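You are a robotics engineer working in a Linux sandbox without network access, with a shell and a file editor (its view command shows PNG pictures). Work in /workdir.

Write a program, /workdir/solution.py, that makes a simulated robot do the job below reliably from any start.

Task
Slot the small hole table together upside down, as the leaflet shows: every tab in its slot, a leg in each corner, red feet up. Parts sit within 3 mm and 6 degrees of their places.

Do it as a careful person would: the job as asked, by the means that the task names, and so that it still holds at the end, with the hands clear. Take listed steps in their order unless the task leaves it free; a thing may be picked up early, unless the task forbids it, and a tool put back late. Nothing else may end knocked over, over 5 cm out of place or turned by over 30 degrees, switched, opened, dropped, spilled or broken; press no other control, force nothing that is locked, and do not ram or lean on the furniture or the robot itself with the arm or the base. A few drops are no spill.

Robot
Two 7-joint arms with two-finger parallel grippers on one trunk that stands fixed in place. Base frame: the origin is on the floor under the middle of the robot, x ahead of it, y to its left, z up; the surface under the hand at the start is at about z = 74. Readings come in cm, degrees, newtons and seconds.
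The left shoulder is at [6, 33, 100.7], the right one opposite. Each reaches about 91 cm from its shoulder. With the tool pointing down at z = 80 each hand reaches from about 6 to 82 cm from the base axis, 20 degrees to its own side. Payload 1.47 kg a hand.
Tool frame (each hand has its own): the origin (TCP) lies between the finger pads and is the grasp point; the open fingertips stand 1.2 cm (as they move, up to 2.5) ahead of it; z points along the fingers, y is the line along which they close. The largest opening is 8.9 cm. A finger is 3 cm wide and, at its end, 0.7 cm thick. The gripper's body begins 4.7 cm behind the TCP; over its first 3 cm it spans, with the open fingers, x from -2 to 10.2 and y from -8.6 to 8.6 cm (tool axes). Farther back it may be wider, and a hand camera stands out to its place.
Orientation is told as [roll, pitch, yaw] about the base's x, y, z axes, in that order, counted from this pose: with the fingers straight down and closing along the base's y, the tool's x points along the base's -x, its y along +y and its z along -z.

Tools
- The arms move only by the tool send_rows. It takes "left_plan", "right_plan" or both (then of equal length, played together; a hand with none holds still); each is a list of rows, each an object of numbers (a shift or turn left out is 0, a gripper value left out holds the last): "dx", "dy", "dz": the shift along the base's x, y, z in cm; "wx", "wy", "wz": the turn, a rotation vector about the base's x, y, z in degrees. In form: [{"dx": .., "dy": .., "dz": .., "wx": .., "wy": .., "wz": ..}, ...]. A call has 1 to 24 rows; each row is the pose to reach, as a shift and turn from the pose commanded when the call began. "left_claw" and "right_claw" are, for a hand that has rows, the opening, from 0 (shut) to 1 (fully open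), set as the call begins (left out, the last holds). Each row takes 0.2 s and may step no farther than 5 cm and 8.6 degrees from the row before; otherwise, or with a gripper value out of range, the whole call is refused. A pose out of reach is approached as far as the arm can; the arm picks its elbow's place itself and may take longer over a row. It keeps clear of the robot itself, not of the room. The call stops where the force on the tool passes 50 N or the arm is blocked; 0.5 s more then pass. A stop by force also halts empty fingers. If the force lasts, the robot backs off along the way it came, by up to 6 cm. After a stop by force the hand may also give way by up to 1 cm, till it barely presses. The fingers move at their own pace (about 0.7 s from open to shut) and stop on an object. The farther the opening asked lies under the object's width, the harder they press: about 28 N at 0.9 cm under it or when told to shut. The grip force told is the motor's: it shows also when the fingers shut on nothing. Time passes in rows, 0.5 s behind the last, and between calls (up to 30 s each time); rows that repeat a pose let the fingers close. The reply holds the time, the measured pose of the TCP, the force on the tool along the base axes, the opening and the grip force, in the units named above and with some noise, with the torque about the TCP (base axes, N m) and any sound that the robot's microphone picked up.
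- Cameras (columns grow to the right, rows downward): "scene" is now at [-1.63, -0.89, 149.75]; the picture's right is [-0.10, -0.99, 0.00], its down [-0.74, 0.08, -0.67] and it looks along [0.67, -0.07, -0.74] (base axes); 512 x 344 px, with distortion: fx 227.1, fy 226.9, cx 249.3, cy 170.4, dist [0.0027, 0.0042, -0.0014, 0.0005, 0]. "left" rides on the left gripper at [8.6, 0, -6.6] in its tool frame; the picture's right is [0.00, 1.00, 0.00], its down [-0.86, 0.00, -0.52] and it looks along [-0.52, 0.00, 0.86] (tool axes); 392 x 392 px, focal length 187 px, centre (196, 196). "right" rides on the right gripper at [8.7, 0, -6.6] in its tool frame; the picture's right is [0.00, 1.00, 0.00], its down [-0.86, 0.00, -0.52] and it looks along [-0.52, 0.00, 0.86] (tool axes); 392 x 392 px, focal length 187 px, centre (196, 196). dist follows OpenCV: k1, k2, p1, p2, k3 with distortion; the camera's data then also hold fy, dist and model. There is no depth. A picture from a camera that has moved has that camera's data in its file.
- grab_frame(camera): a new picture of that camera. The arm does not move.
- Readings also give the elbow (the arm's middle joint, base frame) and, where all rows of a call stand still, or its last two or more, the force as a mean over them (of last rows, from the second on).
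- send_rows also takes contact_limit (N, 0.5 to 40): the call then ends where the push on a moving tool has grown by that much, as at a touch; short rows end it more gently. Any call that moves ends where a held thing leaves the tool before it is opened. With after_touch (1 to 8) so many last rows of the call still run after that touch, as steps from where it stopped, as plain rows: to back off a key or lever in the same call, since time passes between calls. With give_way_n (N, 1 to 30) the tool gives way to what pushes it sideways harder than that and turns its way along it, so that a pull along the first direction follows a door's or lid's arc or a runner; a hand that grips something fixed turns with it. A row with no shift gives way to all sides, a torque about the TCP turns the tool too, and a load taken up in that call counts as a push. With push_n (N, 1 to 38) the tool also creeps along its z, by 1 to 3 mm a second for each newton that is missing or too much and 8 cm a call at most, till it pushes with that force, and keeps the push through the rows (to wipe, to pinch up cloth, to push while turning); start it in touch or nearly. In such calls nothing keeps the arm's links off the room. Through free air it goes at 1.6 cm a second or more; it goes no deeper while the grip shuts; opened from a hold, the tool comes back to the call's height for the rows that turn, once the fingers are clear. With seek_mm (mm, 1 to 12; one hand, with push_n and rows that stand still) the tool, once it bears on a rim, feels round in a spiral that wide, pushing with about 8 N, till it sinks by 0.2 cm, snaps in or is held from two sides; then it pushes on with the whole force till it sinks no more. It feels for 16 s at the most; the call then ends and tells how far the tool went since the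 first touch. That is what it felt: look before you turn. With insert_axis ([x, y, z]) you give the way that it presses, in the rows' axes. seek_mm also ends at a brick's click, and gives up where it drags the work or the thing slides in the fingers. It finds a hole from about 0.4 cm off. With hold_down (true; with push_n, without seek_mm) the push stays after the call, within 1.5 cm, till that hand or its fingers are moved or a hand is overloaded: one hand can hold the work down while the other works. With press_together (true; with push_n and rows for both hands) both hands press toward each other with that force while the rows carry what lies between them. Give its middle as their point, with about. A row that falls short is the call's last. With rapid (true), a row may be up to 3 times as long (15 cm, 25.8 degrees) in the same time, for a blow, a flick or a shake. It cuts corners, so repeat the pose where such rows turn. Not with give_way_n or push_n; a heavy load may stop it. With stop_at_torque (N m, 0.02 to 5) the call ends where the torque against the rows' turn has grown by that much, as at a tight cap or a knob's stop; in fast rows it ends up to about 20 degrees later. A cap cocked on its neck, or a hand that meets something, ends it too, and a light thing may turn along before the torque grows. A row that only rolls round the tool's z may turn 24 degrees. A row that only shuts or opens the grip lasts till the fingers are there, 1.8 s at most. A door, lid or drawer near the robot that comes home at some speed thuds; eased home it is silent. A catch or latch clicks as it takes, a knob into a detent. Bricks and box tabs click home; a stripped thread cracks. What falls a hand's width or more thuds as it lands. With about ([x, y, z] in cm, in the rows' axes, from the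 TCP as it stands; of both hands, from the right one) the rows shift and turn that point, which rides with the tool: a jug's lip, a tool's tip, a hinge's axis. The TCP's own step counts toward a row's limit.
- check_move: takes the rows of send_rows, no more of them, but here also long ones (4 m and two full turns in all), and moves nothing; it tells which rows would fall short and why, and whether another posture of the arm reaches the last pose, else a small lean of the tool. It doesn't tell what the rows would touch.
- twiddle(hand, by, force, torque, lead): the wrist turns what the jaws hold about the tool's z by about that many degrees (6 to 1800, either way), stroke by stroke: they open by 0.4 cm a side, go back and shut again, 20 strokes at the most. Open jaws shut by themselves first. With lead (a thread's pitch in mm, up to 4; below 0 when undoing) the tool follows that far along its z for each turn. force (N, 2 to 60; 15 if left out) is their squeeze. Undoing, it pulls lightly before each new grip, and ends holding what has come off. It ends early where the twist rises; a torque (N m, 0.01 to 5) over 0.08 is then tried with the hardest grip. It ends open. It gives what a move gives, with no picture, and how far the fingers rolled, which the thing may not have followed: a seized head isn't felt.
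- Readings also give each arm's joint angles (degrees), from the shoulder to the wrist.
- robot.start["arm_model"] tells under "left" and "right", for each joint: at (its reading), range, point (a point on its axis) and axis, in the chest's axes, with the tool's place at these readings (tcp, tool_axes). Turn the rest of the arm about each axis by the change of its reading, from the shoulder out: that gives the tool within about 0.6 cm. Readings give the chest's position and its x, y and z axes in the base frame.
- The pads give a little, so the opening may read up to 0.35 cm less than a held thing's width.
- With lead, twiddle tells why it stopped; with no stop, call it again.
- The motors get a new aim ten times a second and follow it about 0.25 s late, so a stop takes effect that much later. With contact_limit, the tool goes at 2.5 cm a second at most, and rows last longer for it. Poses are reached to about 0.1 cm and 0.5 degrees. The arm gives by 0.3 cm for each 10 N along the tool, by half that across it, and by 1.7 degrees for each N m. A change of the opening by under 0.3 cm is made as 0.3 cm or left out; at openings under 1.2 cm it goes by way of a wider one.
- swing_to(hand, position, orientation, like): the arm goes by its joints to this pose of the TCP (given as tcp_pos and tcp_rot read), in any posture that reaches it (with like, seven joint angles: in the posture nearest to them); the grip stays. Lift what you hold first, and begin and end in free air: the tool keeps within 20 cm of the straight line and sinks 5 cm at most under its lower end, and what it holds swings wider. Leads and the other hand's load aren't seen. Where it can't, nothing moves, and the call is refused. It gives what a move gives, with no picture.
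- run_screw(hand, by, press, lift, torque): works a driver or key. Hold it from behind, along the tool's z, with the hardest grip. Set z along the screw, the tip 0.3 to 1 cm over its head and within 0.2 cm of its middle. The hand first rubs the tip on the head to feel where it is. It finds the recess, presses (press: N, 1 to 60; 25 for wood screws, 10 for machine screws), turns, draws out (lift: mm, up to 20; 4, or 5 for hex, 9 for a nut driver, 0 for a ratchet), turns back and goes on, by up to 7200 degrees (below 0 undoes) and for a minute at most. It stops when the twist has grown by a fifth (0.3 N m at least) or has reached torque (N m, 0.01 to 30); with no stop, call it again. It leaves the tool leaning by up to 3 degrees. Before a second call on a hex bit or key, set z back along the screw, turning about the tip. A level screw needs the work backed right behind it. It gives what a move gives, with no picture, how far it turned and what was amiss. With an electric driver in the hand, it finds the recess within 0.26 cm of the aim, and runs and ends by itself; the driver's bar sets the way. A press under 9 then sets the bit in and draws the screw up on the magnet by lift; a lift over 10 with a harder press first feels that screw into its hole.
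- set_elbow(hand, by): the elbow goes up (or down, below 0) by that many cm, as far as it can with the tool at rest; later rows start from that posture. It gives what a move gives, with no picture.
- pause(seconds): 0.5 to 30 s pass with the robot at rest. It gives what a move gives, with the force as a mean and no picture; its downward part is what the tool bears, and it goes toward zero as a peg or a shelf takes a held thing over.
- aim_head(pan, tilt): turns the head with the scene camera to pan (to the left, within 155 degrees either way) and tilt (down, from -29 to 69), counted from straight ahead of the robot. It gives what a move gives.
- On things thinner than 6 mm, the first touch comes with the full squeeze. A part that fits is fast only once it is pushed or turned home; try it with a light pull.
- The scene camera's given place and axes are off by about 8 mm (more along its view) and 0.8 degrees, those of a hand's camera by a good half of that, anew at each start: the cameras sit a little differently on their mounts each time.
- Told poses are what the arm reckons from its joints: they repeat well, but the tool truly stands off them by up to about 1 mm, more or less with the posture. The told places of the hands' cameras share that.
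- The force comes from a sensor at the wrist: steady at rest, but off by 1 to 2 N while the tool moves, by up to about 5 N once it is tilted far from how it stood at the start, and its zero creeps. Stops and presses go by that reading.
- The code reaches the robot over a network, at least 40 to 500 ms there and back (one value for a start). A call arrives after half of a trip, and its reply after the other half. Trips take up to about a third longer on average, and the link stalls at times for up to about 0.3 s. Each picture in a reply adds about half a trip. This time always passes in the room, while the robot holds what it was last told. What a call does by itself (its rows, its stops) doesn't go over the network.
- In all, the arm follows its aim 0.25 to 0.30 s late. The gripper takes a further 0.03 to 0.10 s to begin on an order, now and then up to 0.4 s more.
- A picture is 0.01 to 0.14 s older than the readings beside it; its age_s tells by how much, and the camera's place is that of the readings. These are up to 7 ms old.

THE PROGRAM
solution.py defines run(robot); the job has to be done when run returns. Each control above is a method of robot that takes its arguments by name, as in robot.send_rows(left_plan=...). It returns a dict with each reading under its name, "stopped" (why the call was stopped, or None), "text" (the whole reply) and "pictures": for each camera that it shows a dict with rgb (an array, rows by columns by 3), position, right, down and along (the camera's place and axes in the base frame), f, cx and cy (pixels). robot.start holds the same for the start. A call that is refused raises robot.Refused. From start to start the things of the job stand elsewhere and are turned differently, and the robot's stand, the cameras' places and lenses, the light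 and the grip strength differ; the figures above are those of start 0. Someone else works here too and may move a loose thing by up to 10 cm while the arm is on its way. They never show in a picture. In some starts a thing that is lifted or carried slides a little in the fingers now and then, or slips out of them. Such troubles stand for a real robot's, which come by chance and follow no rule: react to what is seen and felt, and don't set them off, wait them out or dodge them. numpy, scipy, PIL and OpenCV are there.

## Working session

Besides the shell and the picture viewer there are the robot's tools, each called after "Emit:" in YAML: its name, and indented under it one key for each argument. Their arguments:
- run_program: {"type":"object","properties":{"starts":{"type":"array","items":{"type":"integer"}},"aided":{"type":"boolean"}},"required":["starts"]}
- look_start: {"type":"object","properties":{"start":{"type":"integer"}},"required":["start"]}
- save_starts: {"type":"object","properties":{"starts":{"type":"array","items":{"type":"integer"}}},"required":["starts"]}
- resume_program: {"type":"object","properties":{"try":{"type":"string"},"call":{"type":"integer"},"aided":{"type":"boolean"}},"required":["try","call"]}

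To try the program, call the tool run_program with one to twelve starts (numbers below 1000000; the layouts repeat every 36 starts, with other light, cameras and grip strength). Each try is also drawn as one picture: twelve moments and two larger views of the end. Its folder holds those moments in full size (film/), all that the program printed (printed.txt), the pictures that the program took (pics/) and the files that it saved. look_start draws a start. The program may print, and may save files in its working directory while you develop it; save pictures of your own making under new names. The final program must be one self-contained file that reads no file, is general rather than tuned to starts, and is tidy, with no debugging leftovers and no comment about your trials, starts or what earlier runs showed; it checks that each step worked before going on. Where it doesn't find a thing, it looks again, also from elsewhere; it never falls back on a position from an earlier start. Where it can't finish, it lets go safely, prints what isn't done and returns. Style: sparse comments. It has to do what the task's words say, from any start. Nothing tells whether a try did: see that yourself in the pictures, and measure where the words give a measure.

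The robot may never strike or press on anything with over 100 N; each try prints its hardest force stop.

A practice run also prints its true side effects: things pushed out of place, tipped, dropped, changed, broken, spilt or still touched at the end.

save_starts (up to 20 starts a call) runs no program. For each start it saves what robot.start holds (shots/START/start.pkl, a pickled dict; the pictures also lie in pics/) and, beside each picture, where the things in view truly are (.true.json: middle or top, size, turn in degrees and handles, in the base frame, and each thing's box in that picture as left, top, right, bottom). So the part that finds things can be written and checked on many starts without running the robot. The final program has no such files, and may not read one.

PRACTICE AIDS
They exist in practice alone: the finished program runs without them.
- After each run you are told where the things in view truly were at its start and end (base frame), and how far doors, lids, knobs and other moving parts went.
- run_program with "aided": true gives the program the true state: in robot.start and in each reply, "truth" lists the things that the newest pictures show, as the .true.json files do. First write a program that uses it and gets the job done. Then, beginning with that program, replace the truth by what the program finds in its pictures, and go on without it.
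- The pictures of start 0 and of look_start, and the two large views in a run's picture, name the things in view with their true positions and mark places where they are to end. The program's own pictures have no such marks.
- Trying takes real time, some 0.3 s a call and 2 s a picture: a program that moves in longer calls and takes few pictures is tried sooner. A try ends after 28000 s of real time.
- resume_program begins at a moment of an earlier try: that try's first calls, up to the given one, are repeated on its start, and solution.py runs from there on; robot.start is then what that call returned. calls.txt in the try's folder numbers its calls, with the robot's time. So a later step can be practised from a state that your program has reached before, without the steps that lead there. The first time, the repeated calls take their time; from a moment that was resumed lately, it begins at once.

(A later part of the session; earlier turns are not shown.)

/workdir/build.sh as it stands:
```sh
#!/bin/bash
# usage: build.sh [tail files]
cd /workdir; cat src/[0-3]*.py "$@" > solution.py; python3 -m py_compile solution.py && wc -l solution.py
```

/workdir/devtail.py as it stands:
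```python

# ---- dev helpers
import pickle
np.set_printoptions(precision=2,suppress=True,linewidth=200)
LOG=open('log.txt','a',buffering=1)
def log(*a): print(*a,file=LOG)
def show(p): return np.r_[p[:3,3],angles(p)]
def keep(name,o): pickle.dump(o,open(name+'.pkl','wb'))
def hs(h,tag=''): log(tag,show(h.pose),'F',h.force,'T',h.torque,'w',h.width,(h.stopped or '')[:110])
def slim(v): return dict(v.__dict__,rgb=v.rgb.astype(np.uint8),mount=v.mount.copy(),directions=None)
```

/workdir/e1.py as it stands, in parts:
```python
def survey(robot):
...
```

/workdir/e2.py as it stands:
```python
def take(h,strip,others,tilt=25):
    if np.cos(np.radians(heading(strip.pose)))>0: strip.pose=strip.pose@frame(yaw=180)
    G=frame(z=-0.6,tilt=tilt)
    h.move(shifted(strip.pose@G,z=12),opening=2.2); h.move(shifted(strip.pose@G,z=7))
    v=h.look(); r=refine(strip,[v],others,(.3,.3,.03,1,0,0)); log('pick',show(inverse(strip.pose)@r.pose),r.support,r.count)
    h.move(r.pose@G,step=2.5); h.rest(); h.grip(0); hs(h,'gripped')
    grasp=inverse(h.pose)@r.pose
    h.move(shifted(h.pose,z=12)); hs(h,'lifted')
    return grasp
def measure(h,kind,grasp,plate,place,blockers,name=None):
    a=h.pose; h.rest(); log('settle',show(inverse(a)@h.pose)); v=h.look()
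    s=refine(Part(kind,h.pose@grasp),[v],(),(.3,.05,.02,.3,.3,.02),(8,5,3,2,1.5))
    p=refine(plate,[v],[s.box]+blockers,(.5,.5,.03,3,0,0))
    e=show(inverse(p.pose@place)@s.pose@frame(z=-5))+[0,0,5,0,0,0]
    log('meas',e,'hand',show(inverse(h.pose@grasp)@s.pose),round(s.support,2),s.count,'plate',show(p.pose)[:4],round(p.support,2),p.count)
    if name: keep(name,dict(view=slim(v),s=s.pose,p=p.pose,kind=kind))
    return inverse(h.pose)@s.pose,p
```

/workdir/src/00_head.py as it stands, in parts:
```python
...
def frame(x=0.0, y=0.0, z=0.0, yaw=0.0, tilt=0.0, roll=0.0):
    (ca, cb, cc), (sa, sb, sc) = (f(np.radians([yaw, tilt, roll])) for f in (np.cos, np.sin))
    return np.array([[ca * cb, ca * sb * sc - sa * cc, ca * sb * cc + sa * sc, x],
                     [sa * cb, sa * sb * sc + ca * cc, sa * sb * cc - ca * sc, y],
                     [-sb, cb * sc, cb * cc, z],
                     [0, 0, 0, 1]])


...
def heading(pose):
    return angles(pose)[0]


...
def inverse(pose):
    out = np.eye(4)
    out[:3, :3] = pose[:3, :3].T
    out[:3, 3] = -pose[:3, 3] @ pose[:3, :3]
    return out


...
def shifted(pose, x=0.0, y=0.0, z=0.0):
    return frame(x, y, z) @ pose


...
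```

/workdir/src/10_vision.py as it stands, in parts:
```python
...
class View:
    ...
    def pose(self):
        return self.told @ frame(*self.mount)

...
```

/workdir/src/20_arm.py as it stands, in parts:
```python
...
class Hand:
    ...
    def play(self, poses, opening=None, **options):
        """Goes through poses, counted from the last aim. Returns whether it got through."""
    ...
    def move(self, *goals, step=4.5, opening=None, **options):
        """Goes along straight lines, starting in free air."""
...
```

Emit:
run_program:
  starts: [2]

```text
start 2: the program ran to its end; ended at 277 s after 95 calls; force stops 0; side effects: ht side0 is still touched; picture: runs/016_start2/film.png
truly, at the start (base frame, cm): slotted hole plate middle [54.7, 6.8, 74.3], turned -91.0 degrees; long rib middle [57.0, 32.6, 76.9], turned 0.0 degrees; long apron middle [57.0, 29.2, 76.9], turned 0.0 degrees; long rib middle [57.0, 25.8, 76.9], turned 0.0 degrees; long apron middle [57.0, 22.4, 76.9], turned 0.0 degrees; cross rib middle [57.0, -13.4, 76.9], turned 0.0 degrees; short apron middle [57.0, -16.8, 76.9], turned 0.0 degrees; cross rib middle [57.0, -20.2, 76.9], turned 0.0 degrees; short apron middle [57.0, -23.6, 76.9], turned 0.0 degrees; square tube leg middle [71.4, -32.5, 79.5], turned -6.0 degrees; square tube leg middle [38.3, -8.7, 79.5], turned 50.0 degrees; square tube leg middle [39.4, 23.1, 79.5], turned -42.0 degrees; square tube leg middle [38.0, 3.9, 79.5], turned -76.0 degrees; blue plug middle [54.7, 49.3, 74.8], turned -90.0 degrees; blue hose middle [43.5, 54.5, 74.5]; knurled nut middle [47.6, -53.0, 74.8], turned -90.0 degrees
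truly, at the end (base frame, cm): slotted hole plate middle [53.9, 7.4, 74.3], turned -99.0 degrees; long rib middle [57.0, 32.6, 76.9], turned 0.0 degrees; long apron middle [45.0, 8.7, 80.3], turned -93.0 degrees; long rib middle [57.0, 25.8, 76.9], turned 0.0 degrees; long apron middle [57.0, 22.4, 76.9], turned 0.0 degrees; cross rib middle [57.0, -13.4, 76.9], turned 0.0 degrees; short apron middle [57.0, -16.8, 76.9], turned 0.0 degrees; cross rib middle [57.0, -20.2, 76.9], turned 0.0 degrees; short apron middle [57.0, -23.6, 76.9], turned 0.0 degrees; square tube leg middle [71.4, -32.5, 79.5], turned -6.0 degrees; square tube leg middle [38.3, -8.7, 79.5], turned 50.0 degrees; square tube leg middle [39.4, 23.1, 79.5], turned -42.0 degrees; square tube leg middle [38.0, 3.9, 79.5], turned -76.0 degrees; knurled nut middle [47.6, -53.0, 74.8], turned -90.0 degrees; knurled nut middle [47.6, -60.0, 74.8], turned -90.0 degrees; leaflet middle [86.0, 1.7, 87.3], turned -84.0 degrees
```

```bash
cd /workdir && grep mount runs/016_start2/log.txt; tail -n +17 runs/016_start2/log.txt | cut -c1-420
```

```text
mount [ 0.06 -0.59  0.2  -0.22  0.15 -0.06] [54.87  6.82 74.62 88.54 -0.    0.  ] 0.92990099009901 7
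mount [ 0.03  0.31 -0.43 -0.49 -0.09  0.34] [54.81  6.72 74.63 88.54 -0.    0.  ] 0.9241406558672461 7
gripped [ 57.18  29.15  78.86 179.7   25.1   -0.4 ] F [-0.6  1.1  1.2] T [ 0.07 -0.14  0.07] w 0.41 
lifted [ 57.18  29.13  90.78 179.5   25.2   -0.2 ] F [-0.3 -0.2 -3.1] T [ 0.04 -0.05  0.01] w 0.41 
settle [ 0.04  0.02 -0.01  0.09 -0.    0.06]
meas [-0.03  0.02  1.16  0.35  0.45  0.  ] hand [ 0.03  0.08  0.   -0.01  0.05  0.  ] 0.92 48 plate [54.84  6.82 74.63 88.52] 0.89 217
settle [ 0.02  0.01 -0.    0.09 -0.   -0.04]
meas [-0.    0.01  0.76 -0.17  0.    0.  ] hand [-0.   -0.02  0.   -0.11  0.05  0.  ] 0.91 53 plate [54.85  6.81 74.64 88.54] 0.92 207
  try 0 0 0 end [ 0.82  0.32 -0.43 -3.21  0.2   0.09] F [-3.  -2.   5.5] T [-0.14  0.16 -0.74] 16.1 None ["left joints allow a turn about the tool's z of: [60.0, -300.0]", 'the left tool went since the first touch: [-0.28, 0.9, -0.3]']
settle [ 0.02  0.01 -0.    0.    0.    0.  ]
meas [-0.09  0.09  0.78 -0.2   0.28  0.09] hand [ 0.03  0.    0.   -0.19  0.08  0.  ] 0.86 48 plate [54.85  6.82 74.62 88.03] 0.14 31
  try 0 0.15 0 end [-0.14 -0.07 -0.1  -0.8   0.68  0.09] F [-2.1  0.7  6. ] T [-0.3   0.11 -0.04] 17.9 None ["left joints allow a turn about the tool's z of: [60.0, -290.0]", 'the left tool went since the first touch: [0.13, 0.09, -0.23]']
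settle [-0.   -0.    0.01  0.    0.    0.1 ]
meas [-0.75 -0.42  0.9   1.99  0.02 -0.36] hand [-0.3   0.02  0.01  0.22  0.14  0.  ] 0.85 47 plate [54.71  6.92 74.59 86.17] 0.22 53
  try 0 -0.15 0 end [-0.61 -0.58 -0.33  1.35  0.32 -0.27] F [-0.8  1.4  5.7] T [-0.2   0.07  0.01] 18.1 None ["left joints allow a turn about the tool's z of: [60.0, -290.0]", 'the left tool went since the first touch: [0.14, 0.1, -0.24]']
settle [ 0.01 -0.03 -0.01  0.09 -0.   -0.14]
meas [-0.46 -0.35  0.85  2.13  0.64 -0.36] hand [-0.23  0.01  0.    0.13  0.12  0.  ] 0.6 34 plate [54.51  6.97 74.61 84.36] 0.85 206
  try 0.25 0 0 end [-0.55 -0.2  -0.66  0.93  0.94 -0.36] F [-0.9  0.   5.9] T [-0.31  0.1   0.  ] 18.0 None ["left joints allow a turn about the tool's z of: [60.0, -300.0]", 'the left tool went since the first touch: [-0.26, -0.05, -0.32]']
settle [-0.    0.01 -0.02 -0.   -0.    0.  ]
meas [-0.52  0.    0.86 -0.11  0.05 -0.27] hand [-0.17 -0.01  0.   -0.31  0.11  0.  ] 0.55 35 plate [54.54  7.   74.62 84.15] 0.86 212
  try -0.2 0.1 0 end [-0.67  0.87 -1.11 -0.96  0.45  0.27] F [-5.9 -8.1  9.9] T [0.06 0.23 0.03] 18.3 None ["left joints allow a turn about the tool's z of: [60.0, -300.0]", 'the left tool went since the first touch: [-0.96, -0.11, -0.49]']
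settle [ 0.02  0.01 -0.01 -0.   -0.1   0.  ]
meas [ 0.04 -0.24  0.81 -0.12 -0.11 -0.27] hand [ 0.02  0.02  0.   -0.11  0.04  0.  ] 0.49 29 plate [54.36  7.01 74.6  84.85] 0.13 31
  try 0 0 0.5 end [ 0.07 -0.45 -0.84 -0.56  0.19 -0.18] F [-0.9 -1.1  3.2] T [-0.08  0.1   0.07] 18.2 None ["left joints allow a turn about the tool's z of: [60.0, -300.0]", 'the left tool went since the first touch: [0.1, 0.07, -0.24]']
settle [ 0.  0.  0. -0. -0. -0.]
meas [ 0.05  0.1   0.75 -0.78  0.22 -0.18] hand [ 0.03 -0.03  0.    0.33  0.03  0.  ] 0.45 29 plate [54.36  7.04 74.59 85.4 ] 0.12 29
  try 0 0.1 -0.5 end [ 0.31  0.36 -1.06 -3.14  0.12 -0.27] F [ 0.1  2.8 -0.7] T [ 0.03  0.03 -0.29] 18.4 None ["left joints allow a turn about the tool's z of: [60.0, -300.0]", 'the left tool went since the first touch: [-0.28, 0.25, -0.24]']
settle [-0.01  0.03 -0.   -0.    0.    0.  ]
meas [-0.18 -0.05  0.84  0.99 -0.27  0.18] hand [ 0.02 -0.02  0.   -0.38  0.01  0.  ] 0.47 28 plate [54.38  7.19 74.56 85.48] 0.13 31
  try 0 0 1 end [-0.28 -0.12 -1.04  0.23  0.03  0.09] F [-0.1 -1.2  4.7] T [ 0.1   0.1  -0.01] 18.5 None ["left joints allow a turn about the tool's z of: [60.0, -290.0]", 'the left tool went since the first touch: [-0.03, -0.05, -0.1]']
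```

```bash
cd /workdir && cat > e3.py <<'E'
def seat(h,goal,grasp,axis):
    """goal: hand pose when seated. axis: part pose when seated"""
    free=h.force.copy(); top=h.pose; h.aim=top
    def at(z,x=0,y=0,a=0): 
        p=axis@frame(x,y,0,a)@inverse(axis)@top; p[2,3]=goal[2,3]+z; return p
    def state(tag):
        e=show(inverse(axis)@h.pose@grasp@frame(z=-5))+[0,0,5,0,0,0]; f=(h.force-free)@axis[:3,:3]
        log('    ',tag,e,'F',f,'T',h.torque@axis[:3,:3],h.stopped or ''); return e[2],f[2]
    z=.25
    h.play([at(.5),at(z),at(z)]); d,f=state('touch')
    pats=[[(0,y,0) for y in (.1,.2,.1,0,-.1,-.2,-.1,0)]]
    pats+=[[(x,y,0) for y in (.1,.2,.1,0,-.1,-.2,-.1,0)] for x in (.2,-.2)]
    pats+=[[(0,y,a) for y in (.1,.2,.3,.15,0,-.1,-.2,-.3,-.15,0)] for a in (.6,-.6)]
    pats+=[[(x,y,0) for y in (.1,.2,.3,.15,0,-.1,-.2,-.3,-.15,0)] for x in (.35,-.35)]
    n=0
    for k in range(14):
        if d<.12 and f>3: break
        if f<3: z=z-(5.5-f)/21; h.play([at(z)]*2); d,f=state('down'); continue
        if n>=len(pats): break
        h.play([at(z,*q) for q in pats[n]]+[at(z)]); n+=1; d,f=state('wig')
    return n,d
def run(robot):
    H,plate,legs,strips=survey(robot); h=H[0]; plate=h.plate
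    st=[s for s in strips if s.kind=='long apron'][0]
    grasp=take(h,st,[s.box for s in strips if s is not st])
    place=frame(0,9.52,4.5,0)
    if np.sin(np.radians(heading(plate.pose@place)))<0: place=place@frame(yaw=180)
    goal=plate.pose@place@inverse(grasp)
    h.move(shifted(goal,z=10),shifted(goal,z=1.2))
    grasp,plate=measure(h,st.kind,grasp,plate,place,[],'m0')
    for i,(dx,dy,da) in enumerate([(0,0,0),(0,.1,0),(0,-.1,0),(.15,0,0),(-.2,.1,0),(0,0,.5),(0,.1,-.5),(0,.2,0)]):
        goal=plate.pose@place@frame(dx,dy,0,da)@inverse(grasp)
        h.move(shifted(goal,z=.8))
        grasp,plate=measure(h,st.kind,grasp,plate,place,[])
        log('  try',dx,dy,da,seat(h,plate.pose@place@inverse(grasp),grasp,plate.pose@place))
        h.play([shifted(h.aim,z=1.5)]*2)
        grasp,plate=measure(h,st.kind,grasp,plate,place,[])
    h.move(shifted(h.pose,z=2))
E
sed -i "s/log('settle',show(inverse(a)@h.pose)); //" e2.py
./build.sh devtail.py e1.py e2.py e3.py
```

```text
737 solution.py
```

Emit:
run_program:
  starts: [2]

```text
start 2: the program ran to its end; ended at 225 s after 145 calls; force stops 0; side effects: ht side0 is still touched; picture: runs/017_start2/film.png
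truly, at the start (base frame, cm): slotted hole plate middle [54.7, 6.8, 74.3], turned -91.0 degrees; long rib middle [57.0, 32.6, 76.9], turned 0.0 degrees; long apron middle [57.0, 29.2, 76.9], turned 0.0 degrees; long rib middle [57.0, 25.8, 76.9], turned 0.0 degrees; long apron middle [57.0, 22.4, 76.9], turned 0.0 degrees; cross rib middle [57.0, -13.4, 76.9], turned 0.0 degrees; short apron middle [57.0, -16.8, 76.9], turned 0.0 degrees; cross rib middle [57.0, -20.2, 76.9], turned 0.0 degrees; short apron middle [57.0, -23.6, 76.9], turned 0.0 degrees; square tube leg middle [71.4, -32.5, 79.5], turned -6.0 degrees; square tube leg middle [38.3, -8.7, 79.5], turned 50.0 degrees; square tube leg middle [39.4, 23.1, 79.5], turned -42.0 degrees; square tube leg middle [38.0, 3.9, 79.5], turned -76.0 degrees; blue plug middle [54.7, 49.3, 74.8], turned -90.0 degrees; blue hose middle [43.5, 54.5, 74.5]; knurled nut middle [47.6, -53.0, 74.8], turned -90.0 degrees
truly, at the end (base frame, cm): slotted hole plate middle [54.6, 6.9, 74.3], turned -92.0 degrees; long rib middle [57.0, 32.6, 76.9], turned 0.0 degrees; long apron middle [45.0, 7.4, 79.9], turned -92.0 degrees; long rib middle [57.0, 25.8, 76.9], turned 0.0 degrees; long apron middle [57.0, 22.4, 76.9], turned 0.0 degrees; cross rib middle [57.0, -13.4, 76.9], turned 0.0 degrees; short apron middle [57.0, -16.8, 76.9], turned 0.0 degrees; cross rib middle [57.0, -20.2, 76.9], turned 0.0 degrees; short apron middle [57.0, -23.6, 76.9], turned 0.0 degrees; square tube leg middle [71.4, -32.5, 79.5], turned -6.0 degrees; square tube leg middle [38.3, -8.7, 79.5], turned 50.0 degrees; square tube leg middle [39.4, 23.1, 79.5], turned -42.0 degrees; square tube leg middle [38.0, 3.9, 79.5], turned -76.0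 degrees; knurled nut middle [47.6, -53.0, 74.8], turned -90.0 degrees; knurled nut middle [47.6, -60.0, 74.8], turned -90.0 degrees; leaflet middle [86.0, 1.7, 87.3], turned -84.0 degrees
```

```bash
cd /workdir && tail -n +19 runs/017_start2/log.txt | cut -c1-200 | sed 's/  */ /g'
```

```text
meas [ 0.17 -0.18 1.26 0.04 0.12 -0.09] hand [ 0.12 -0. 0. 0.06 0.02 0. ] 0.91 51 plate [54.82 6.82 74.62 88.52] 0.88 217
meas [-0.05 0.02 0.76 0.04 0.16 -0.09] hand [ 0.01 -0.01 0. -0.01 0.04 0. ] 0.91 51 plate [54.83 6.83 74.63 88.5 ] 0.91 203
 touch [-0.07 0.03 0.2 0.04 0.16 -0.09] F [0.3 0.11 0.2 ] T [ 0.06 -0.02 0. ] 
 down [-0.04 0.02 -0.06 0.04 0.16 -0.09] F [0.2 0.11 0. ] T [ 0.05 -0.01 0.01] 
 down [-0.06 0. -0.12 0.04 0.16 -0.09] F [ 0. -0.1 2.6] T [0.06 0.3 0.01] 
 down [-0.06 0.01 -0.12 0.14 0.16 -0.09] F [0.64 2.32 8.3 ] T [ 0.07 -0.18 0.08] 
 try 0 0 0 (0, np.float64(-0.11790916845208255))
meas [-0.08 0.04 1.04 0.21 0.22 -0.09] hand [-0.03 -0.02 0. 0.15 0.06 0. ] 0.91 49 plate [54.84 6.83 74.63 88.49] 0.87 211
meas [ 0.05 0.04 0.91 0.2 0.27 -0.09] hand [ 0.02 0.04 0. -0.02 0.05 0. ] 0.91 49 plate [54.81 6.8 74.6 88.48] 0.9 200
 touch [ 0.01 0.03 0.35 0.14 0.17 -0.18] F [-2.59 -0.47 3.1 ] T [ 0.04 -0.14 -0.01] 
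 wig [-0.01 0.04 0.33 0.24 0.37 -0.18] F [-3.69 -0.5 2.9 ] T [-0.04 -0.11 -0.03] 
 down [-0.03 0.04 0.32 0.2 0.57 -0.09] F [-3.31 0.21 5.2 ] T [0.01 0.04 0.03] 
 wig [-0.02 -0.01 0.33 0.2 0.57 -0.09] F [-2.82 0.73 5. ] T [0.04 0.11 0.05] 
 wig [-0. 0.06 0.18 0.14 0.37 -0.18] F [-1.88 -0.75 0. ] T [-0.01 0.07 0.02] 
 down [-0.01 0.04 -0.06 0.2 0.47 -0.09] F [-2.3 -0.16 1. ] T [0.02 0.1 0.04] 
 down [-0.01 0.03 -0.06 0.2 0.47 -0.09] F [-2.62 0.73 5. ] T [0.04 0.06 0.02] 
 try 0 0.1 0 (3, np.float64(-0.06321485535437077))
meas [ 0.01 0.05 1.14 0.26 0.31 -0.09] hand [-0. -0.04 0. -0.02 0.04 0. ] 0.91 52 plate [54.83 6.86 74.63 88.41] 0.89 217
meas [ 0.04 -0.16 0.86 -0.25 -0.15 -0.09] hand [-0.04 0.06 0. 0.01 0.04 0. ] 0.91 49 plate [54.79 6.82 74.62 88.42] 0.89 204
 touch [-0.04 -0.2 0.42 -0.25 0.05 -0.09] F [-0.09 -0.2 4.6 ] T [0.07 0.12 0.01] 
 wig [-0.03 -0.08 0.36 -0.33 -0.15 0.09] F [-2.25 1.64 5.2 ] T [ 0.07 -0.12 0.02] 
 wig [ 0.28 -0.28 0.41 -0.05 -0.05 -0.09] F [2.29 0.36 7.2 ] T [ 0.05 -0.09 -0.01] 
 wig [-0.05 0. 0.23 -0.11 -0.05 0.27] F [-0.89 3.08 0.8 ] T [ 0.19 -0. 0.07] 
 down [-0.05 -0.01 0.03 -0.11 -0.15 0.27] F [-0.99 3.17 1.4 ] T [ 0.23 -0.07 0.09] 
 down [-0.04 0.02 -0.11 -0.07 0.15 0.18] F [-0.48 2.79 2.3 ] T [0.18 0.07 0.12] 
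 down [-0.04 0.02 -0.11 -0.07 0.15 0.18] F [-0.2 3.7 4.6] T [0.18 0.07 0.12] 
 try 0 -0.1 0 (3, np.float64(-0.11175874312091594))
meas [ 0.05 -0.11 1.16 -0.15 -0.09 -0.09] hand [ 0.02 -0.01 0. 0.04 0.05 0. ] 0.9 57 plate [54.8 6.82 74.62 88.36] 0.87 214
meas [ 0.13 -0.1 0.77 -0.16 -0.03 -0.09] hand [ 0. -0.01 0. 0.01 0.06 0. ] 0.91 53 plate [54.8 6.83 74.63 88.38] 0.88 206
 touch [ 0.08 -0.15 0.37 -0.12 0.07 -0.18] F [-0.42 0.59 4.2 ] T [ 0.03 -0.34 -0.01] 
 wig [ 0.04 -0.05 0.33 -0.06 0.17 -0.09] F [-2.72 0.82 3.6 ] T [0.02 0.17 0.04] 
 wig [ 0.14 -0.06 0.39 -0.16 0.07 -0.09] F [0.59 0.52 2.1 ] T [-0. 0.07 0.04] 
 down [ 0.11 -0.08 0.38 -0.16 0.07 -0.09] F [0.84 2.22 7.4 ] T [ 0.07 -0.1 0.04] 
 wig [-0.03 0. 0.11 -0.04 0.07 0.09] F [-1.6 3.56 1.2 ] T [ 0.12 -0.02 0.13] 
 down [-0.03 -0.02 -0. -0.04 0.07 0.09] F [-2.49 3.23 1.2 ] T [ 0.09 -0.04 0.12] 
 down [-0.02 -0. -0.12 -0.09 0.07 0.18] F [-2.01 3.94 4.1 ] T [ 0.18 -0.14 0.13] 
 try 0.15 0 0 (3, np.float64(-0.12445012250031784))
meas [ 0.09 -0.01 1.21 -0.05 0.03 -0.09] hand [-0.02 -0.01 0. 0.01 0.06 0. ] 0.91 52 plate [54.81 6.83 74.64 88.28] 0.87 213
meas [-0.2 0.03 0.81 -0.06 0.07 -0.09] hand [0.05 0.03 0. 0.02 0.04 0. ] 0.91 52 plate [54.81 6.85 74.63 88.32] 0.92 204
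 touch [-0.12 0.03 0.3 0.04 0.07 -0.09] F [2.08 0.66 3. ] T [0.01 0.07 0.01] 
 wig [-0.09 0.01 0.27 0.09 -0.03 0. ] F [2.76 1.38 3.2 ] T [0.04 0.14 0.01] 
 wig [-0.07 0.02 0.25 -0.01 -0.03 0. ] F [1.87 0.96 0.3 ] T [ 0.08 -0.06 0.03] 
 down [-0.08 0.03 0. 0.09 -0.03 0. ] F [2.97 1.09 0.8 ] T [ 0.09 -0.1 0.03] 
 down [-0.11 0.02 -0.14 0.19 -0.03 0. ] F [2.77 1.18 1.6 ] T [0.1 0.11 0.03] 
 down [-0.11 0.02 -0.14 0.24 0.07 -0.09] F [3.85 1.91 5.7 ] T [ 0.13 -0.04 0.04] 
 try -0.2 0.1 0 (2, np.float64(-0.1393696632001884))
meas [-0.13 0.08 1.13 -0.05 0.1 -0.09] hand [-0.02 -0.01 0. 0.08 0.04 0. ] 0.9 52 plate [54.83 6.82 74.61 88.38] 0.87 212
meas [-0.07 -0.02 0.79 0.41 0.15 -0.09] hand [-0.01 -0.03 0. -0.03 0.04 0. ] 0.9 57 plate [54.83 6.82 74.61 88.39] 0.9 204
 touch [-0.09 -0.06 0.38 0.51 0.35 -0.09] F [ 0.1 -0.1 2.3] T [0.04 0.08 0.03] 
 down [-0.09 -0.06 0.32 0.57 0.75 0. ] F [1.57 1.24 6.1 ] T [0.09 0.3 0.04] 
 wig [-0.07 0. 0.02 0.39 0.15 0.19] F [ 0.43 2.51 -0.4 ] T [ 0.14 -0.03 0.05] 
 down [-0.09 0.01 -0.09 0.47 -0.05 0. ] F [-0.15 1.9 1.7 ] T [ 0.08 -0.16 0.02] 
 down [-0.07 0.01 -0.09 0.39 0.05 0.18] F [1.18 4.23 7.7 ] T [ 0.19 -0.04 -0.02] 
 try 0 0 0.5 (1, np.float64(-0.08727298335705846))
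meas [-0.07 -0.06 1.13 0.07 0.14 -0.09] hand [ 0.05 -0.02 0. -0.31 -0.01 0. ] 0.91 52 plate [54.81 6.85 74.63 88.42] 0.86 210
meas [ 0.02 0.14 0.83 -0.44 0.16 -0.09] hand [-0.04 0.01 0. -0.01 0.02 0. ] 0.91 48 plate [54.81 6.83 74.63 88.42] 0.89 203
 touch [ 0. 0.1 0.34 -0.44 0.36 -0.09] F [-0.42 0.59 2.8 ] T [ 0.06 0.17 -0.01] 
 down [ 0. 0.1 0.34 -0.48 0.36 0. ] F [0.18 0.91 5.9 ] T [ 0.08 0.17 -0.05] 
 wig [-0.04 0.06 0.28 -0.54 0.76 -0.09] F [-2.12 0.74 4.9 ] T [ 0. 0.31 -0.01] 
 wig [-0.01 0.1 0.26 -0.54 0.76 -0.09] F [-0.8 -0.02 3.2 ] T [ 0.05 0.3 -0.09] 
 wig [-0.05 0.09 0.27 -0.5 0.46 -0.18] F [-0.79 -0.52 2.1 ] T [ 0.05 0.13 -0.06] 
 down [ 0.01 0.09 0.24 -0.48 0.56 0. ] F [0.85 1.92 6.9 ] T [ 0.11 -0.05 0. ] 
 wig [-0. 0.03 -0. -0.46 0.16 -0.27] F [-3.15 -1.69 1.2 ] T [-0.01 -0.19 0.06] 
 down [-0.03 0.04 -0.09 -0.41 -0.04 -0.36] F [-2.56 -1.47 4.6 ] T [-0.04 -0.33 0.09] 
 try 0 0.1 -0.5 (4, np.float64(-0.09278916505100909))
meas [-0.08 0.07 1.27 -0.4 0.41 -0.09] hand [-0.03 -0. 0. 0.05 0.05 0. ] 0.91 48 plate [54.77 6.89 74.6 88.22] 0.87 217
meas [-0.01 0.19 0.8 0.12 -0.03 -0.09] hand [-0.02 0.01 0. -0.01 0.06 0. ] 0.91 48 plate [54.76 6.87 74.64 88.2 ] 0.89 217
 touch [-0.03 0.14 0.4 0.12 -0.43 -0.09] F [-1.52 0.65 5.9 ] T [ 0.07 -0.3 0.05] 
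 wig [-0.04 0.07 0.39 0.1 -0.03 -0.27] F [-2.48 -0.78 5.5 ] T [ 0.08 -0.04 0.01] 
 wig [ 0.28 0.06 0.37 0.26 -0.13 -0.18] F [2.3 0.07 6.9 ] T [ 0.07 -0.01 -0.02] 
 wig [-0.11 0.06 0.17 -0.06 -0.03 -0.36] F [-2. -3.36 -0.8 ] T [-0.09 0.12 -0.12] 
 down [-0.07 0.03 -0.08 -0.06 -0.23 -0.36] F [-2.3 -3.17 1.5 ] T [-0.02 -0.02 -0.11] 
 down [-0.08 0.04 -0.14 0.04 -0.13 -0.36] F [-1.62 -2.45 3.2 ] T [-0.06 -0.04 -0.07] 
 try 0 0.2 0 (3, np.float64(-0.14136178017718404))
meas [ 0. 0.15 1.23 0.35 -0.16 -0.09] hand [0.02 0.03 0. 0.07 0.07 0. ] 0.91 50 plate [54.72 6.9 74.63 88.13] 0.9 218
```

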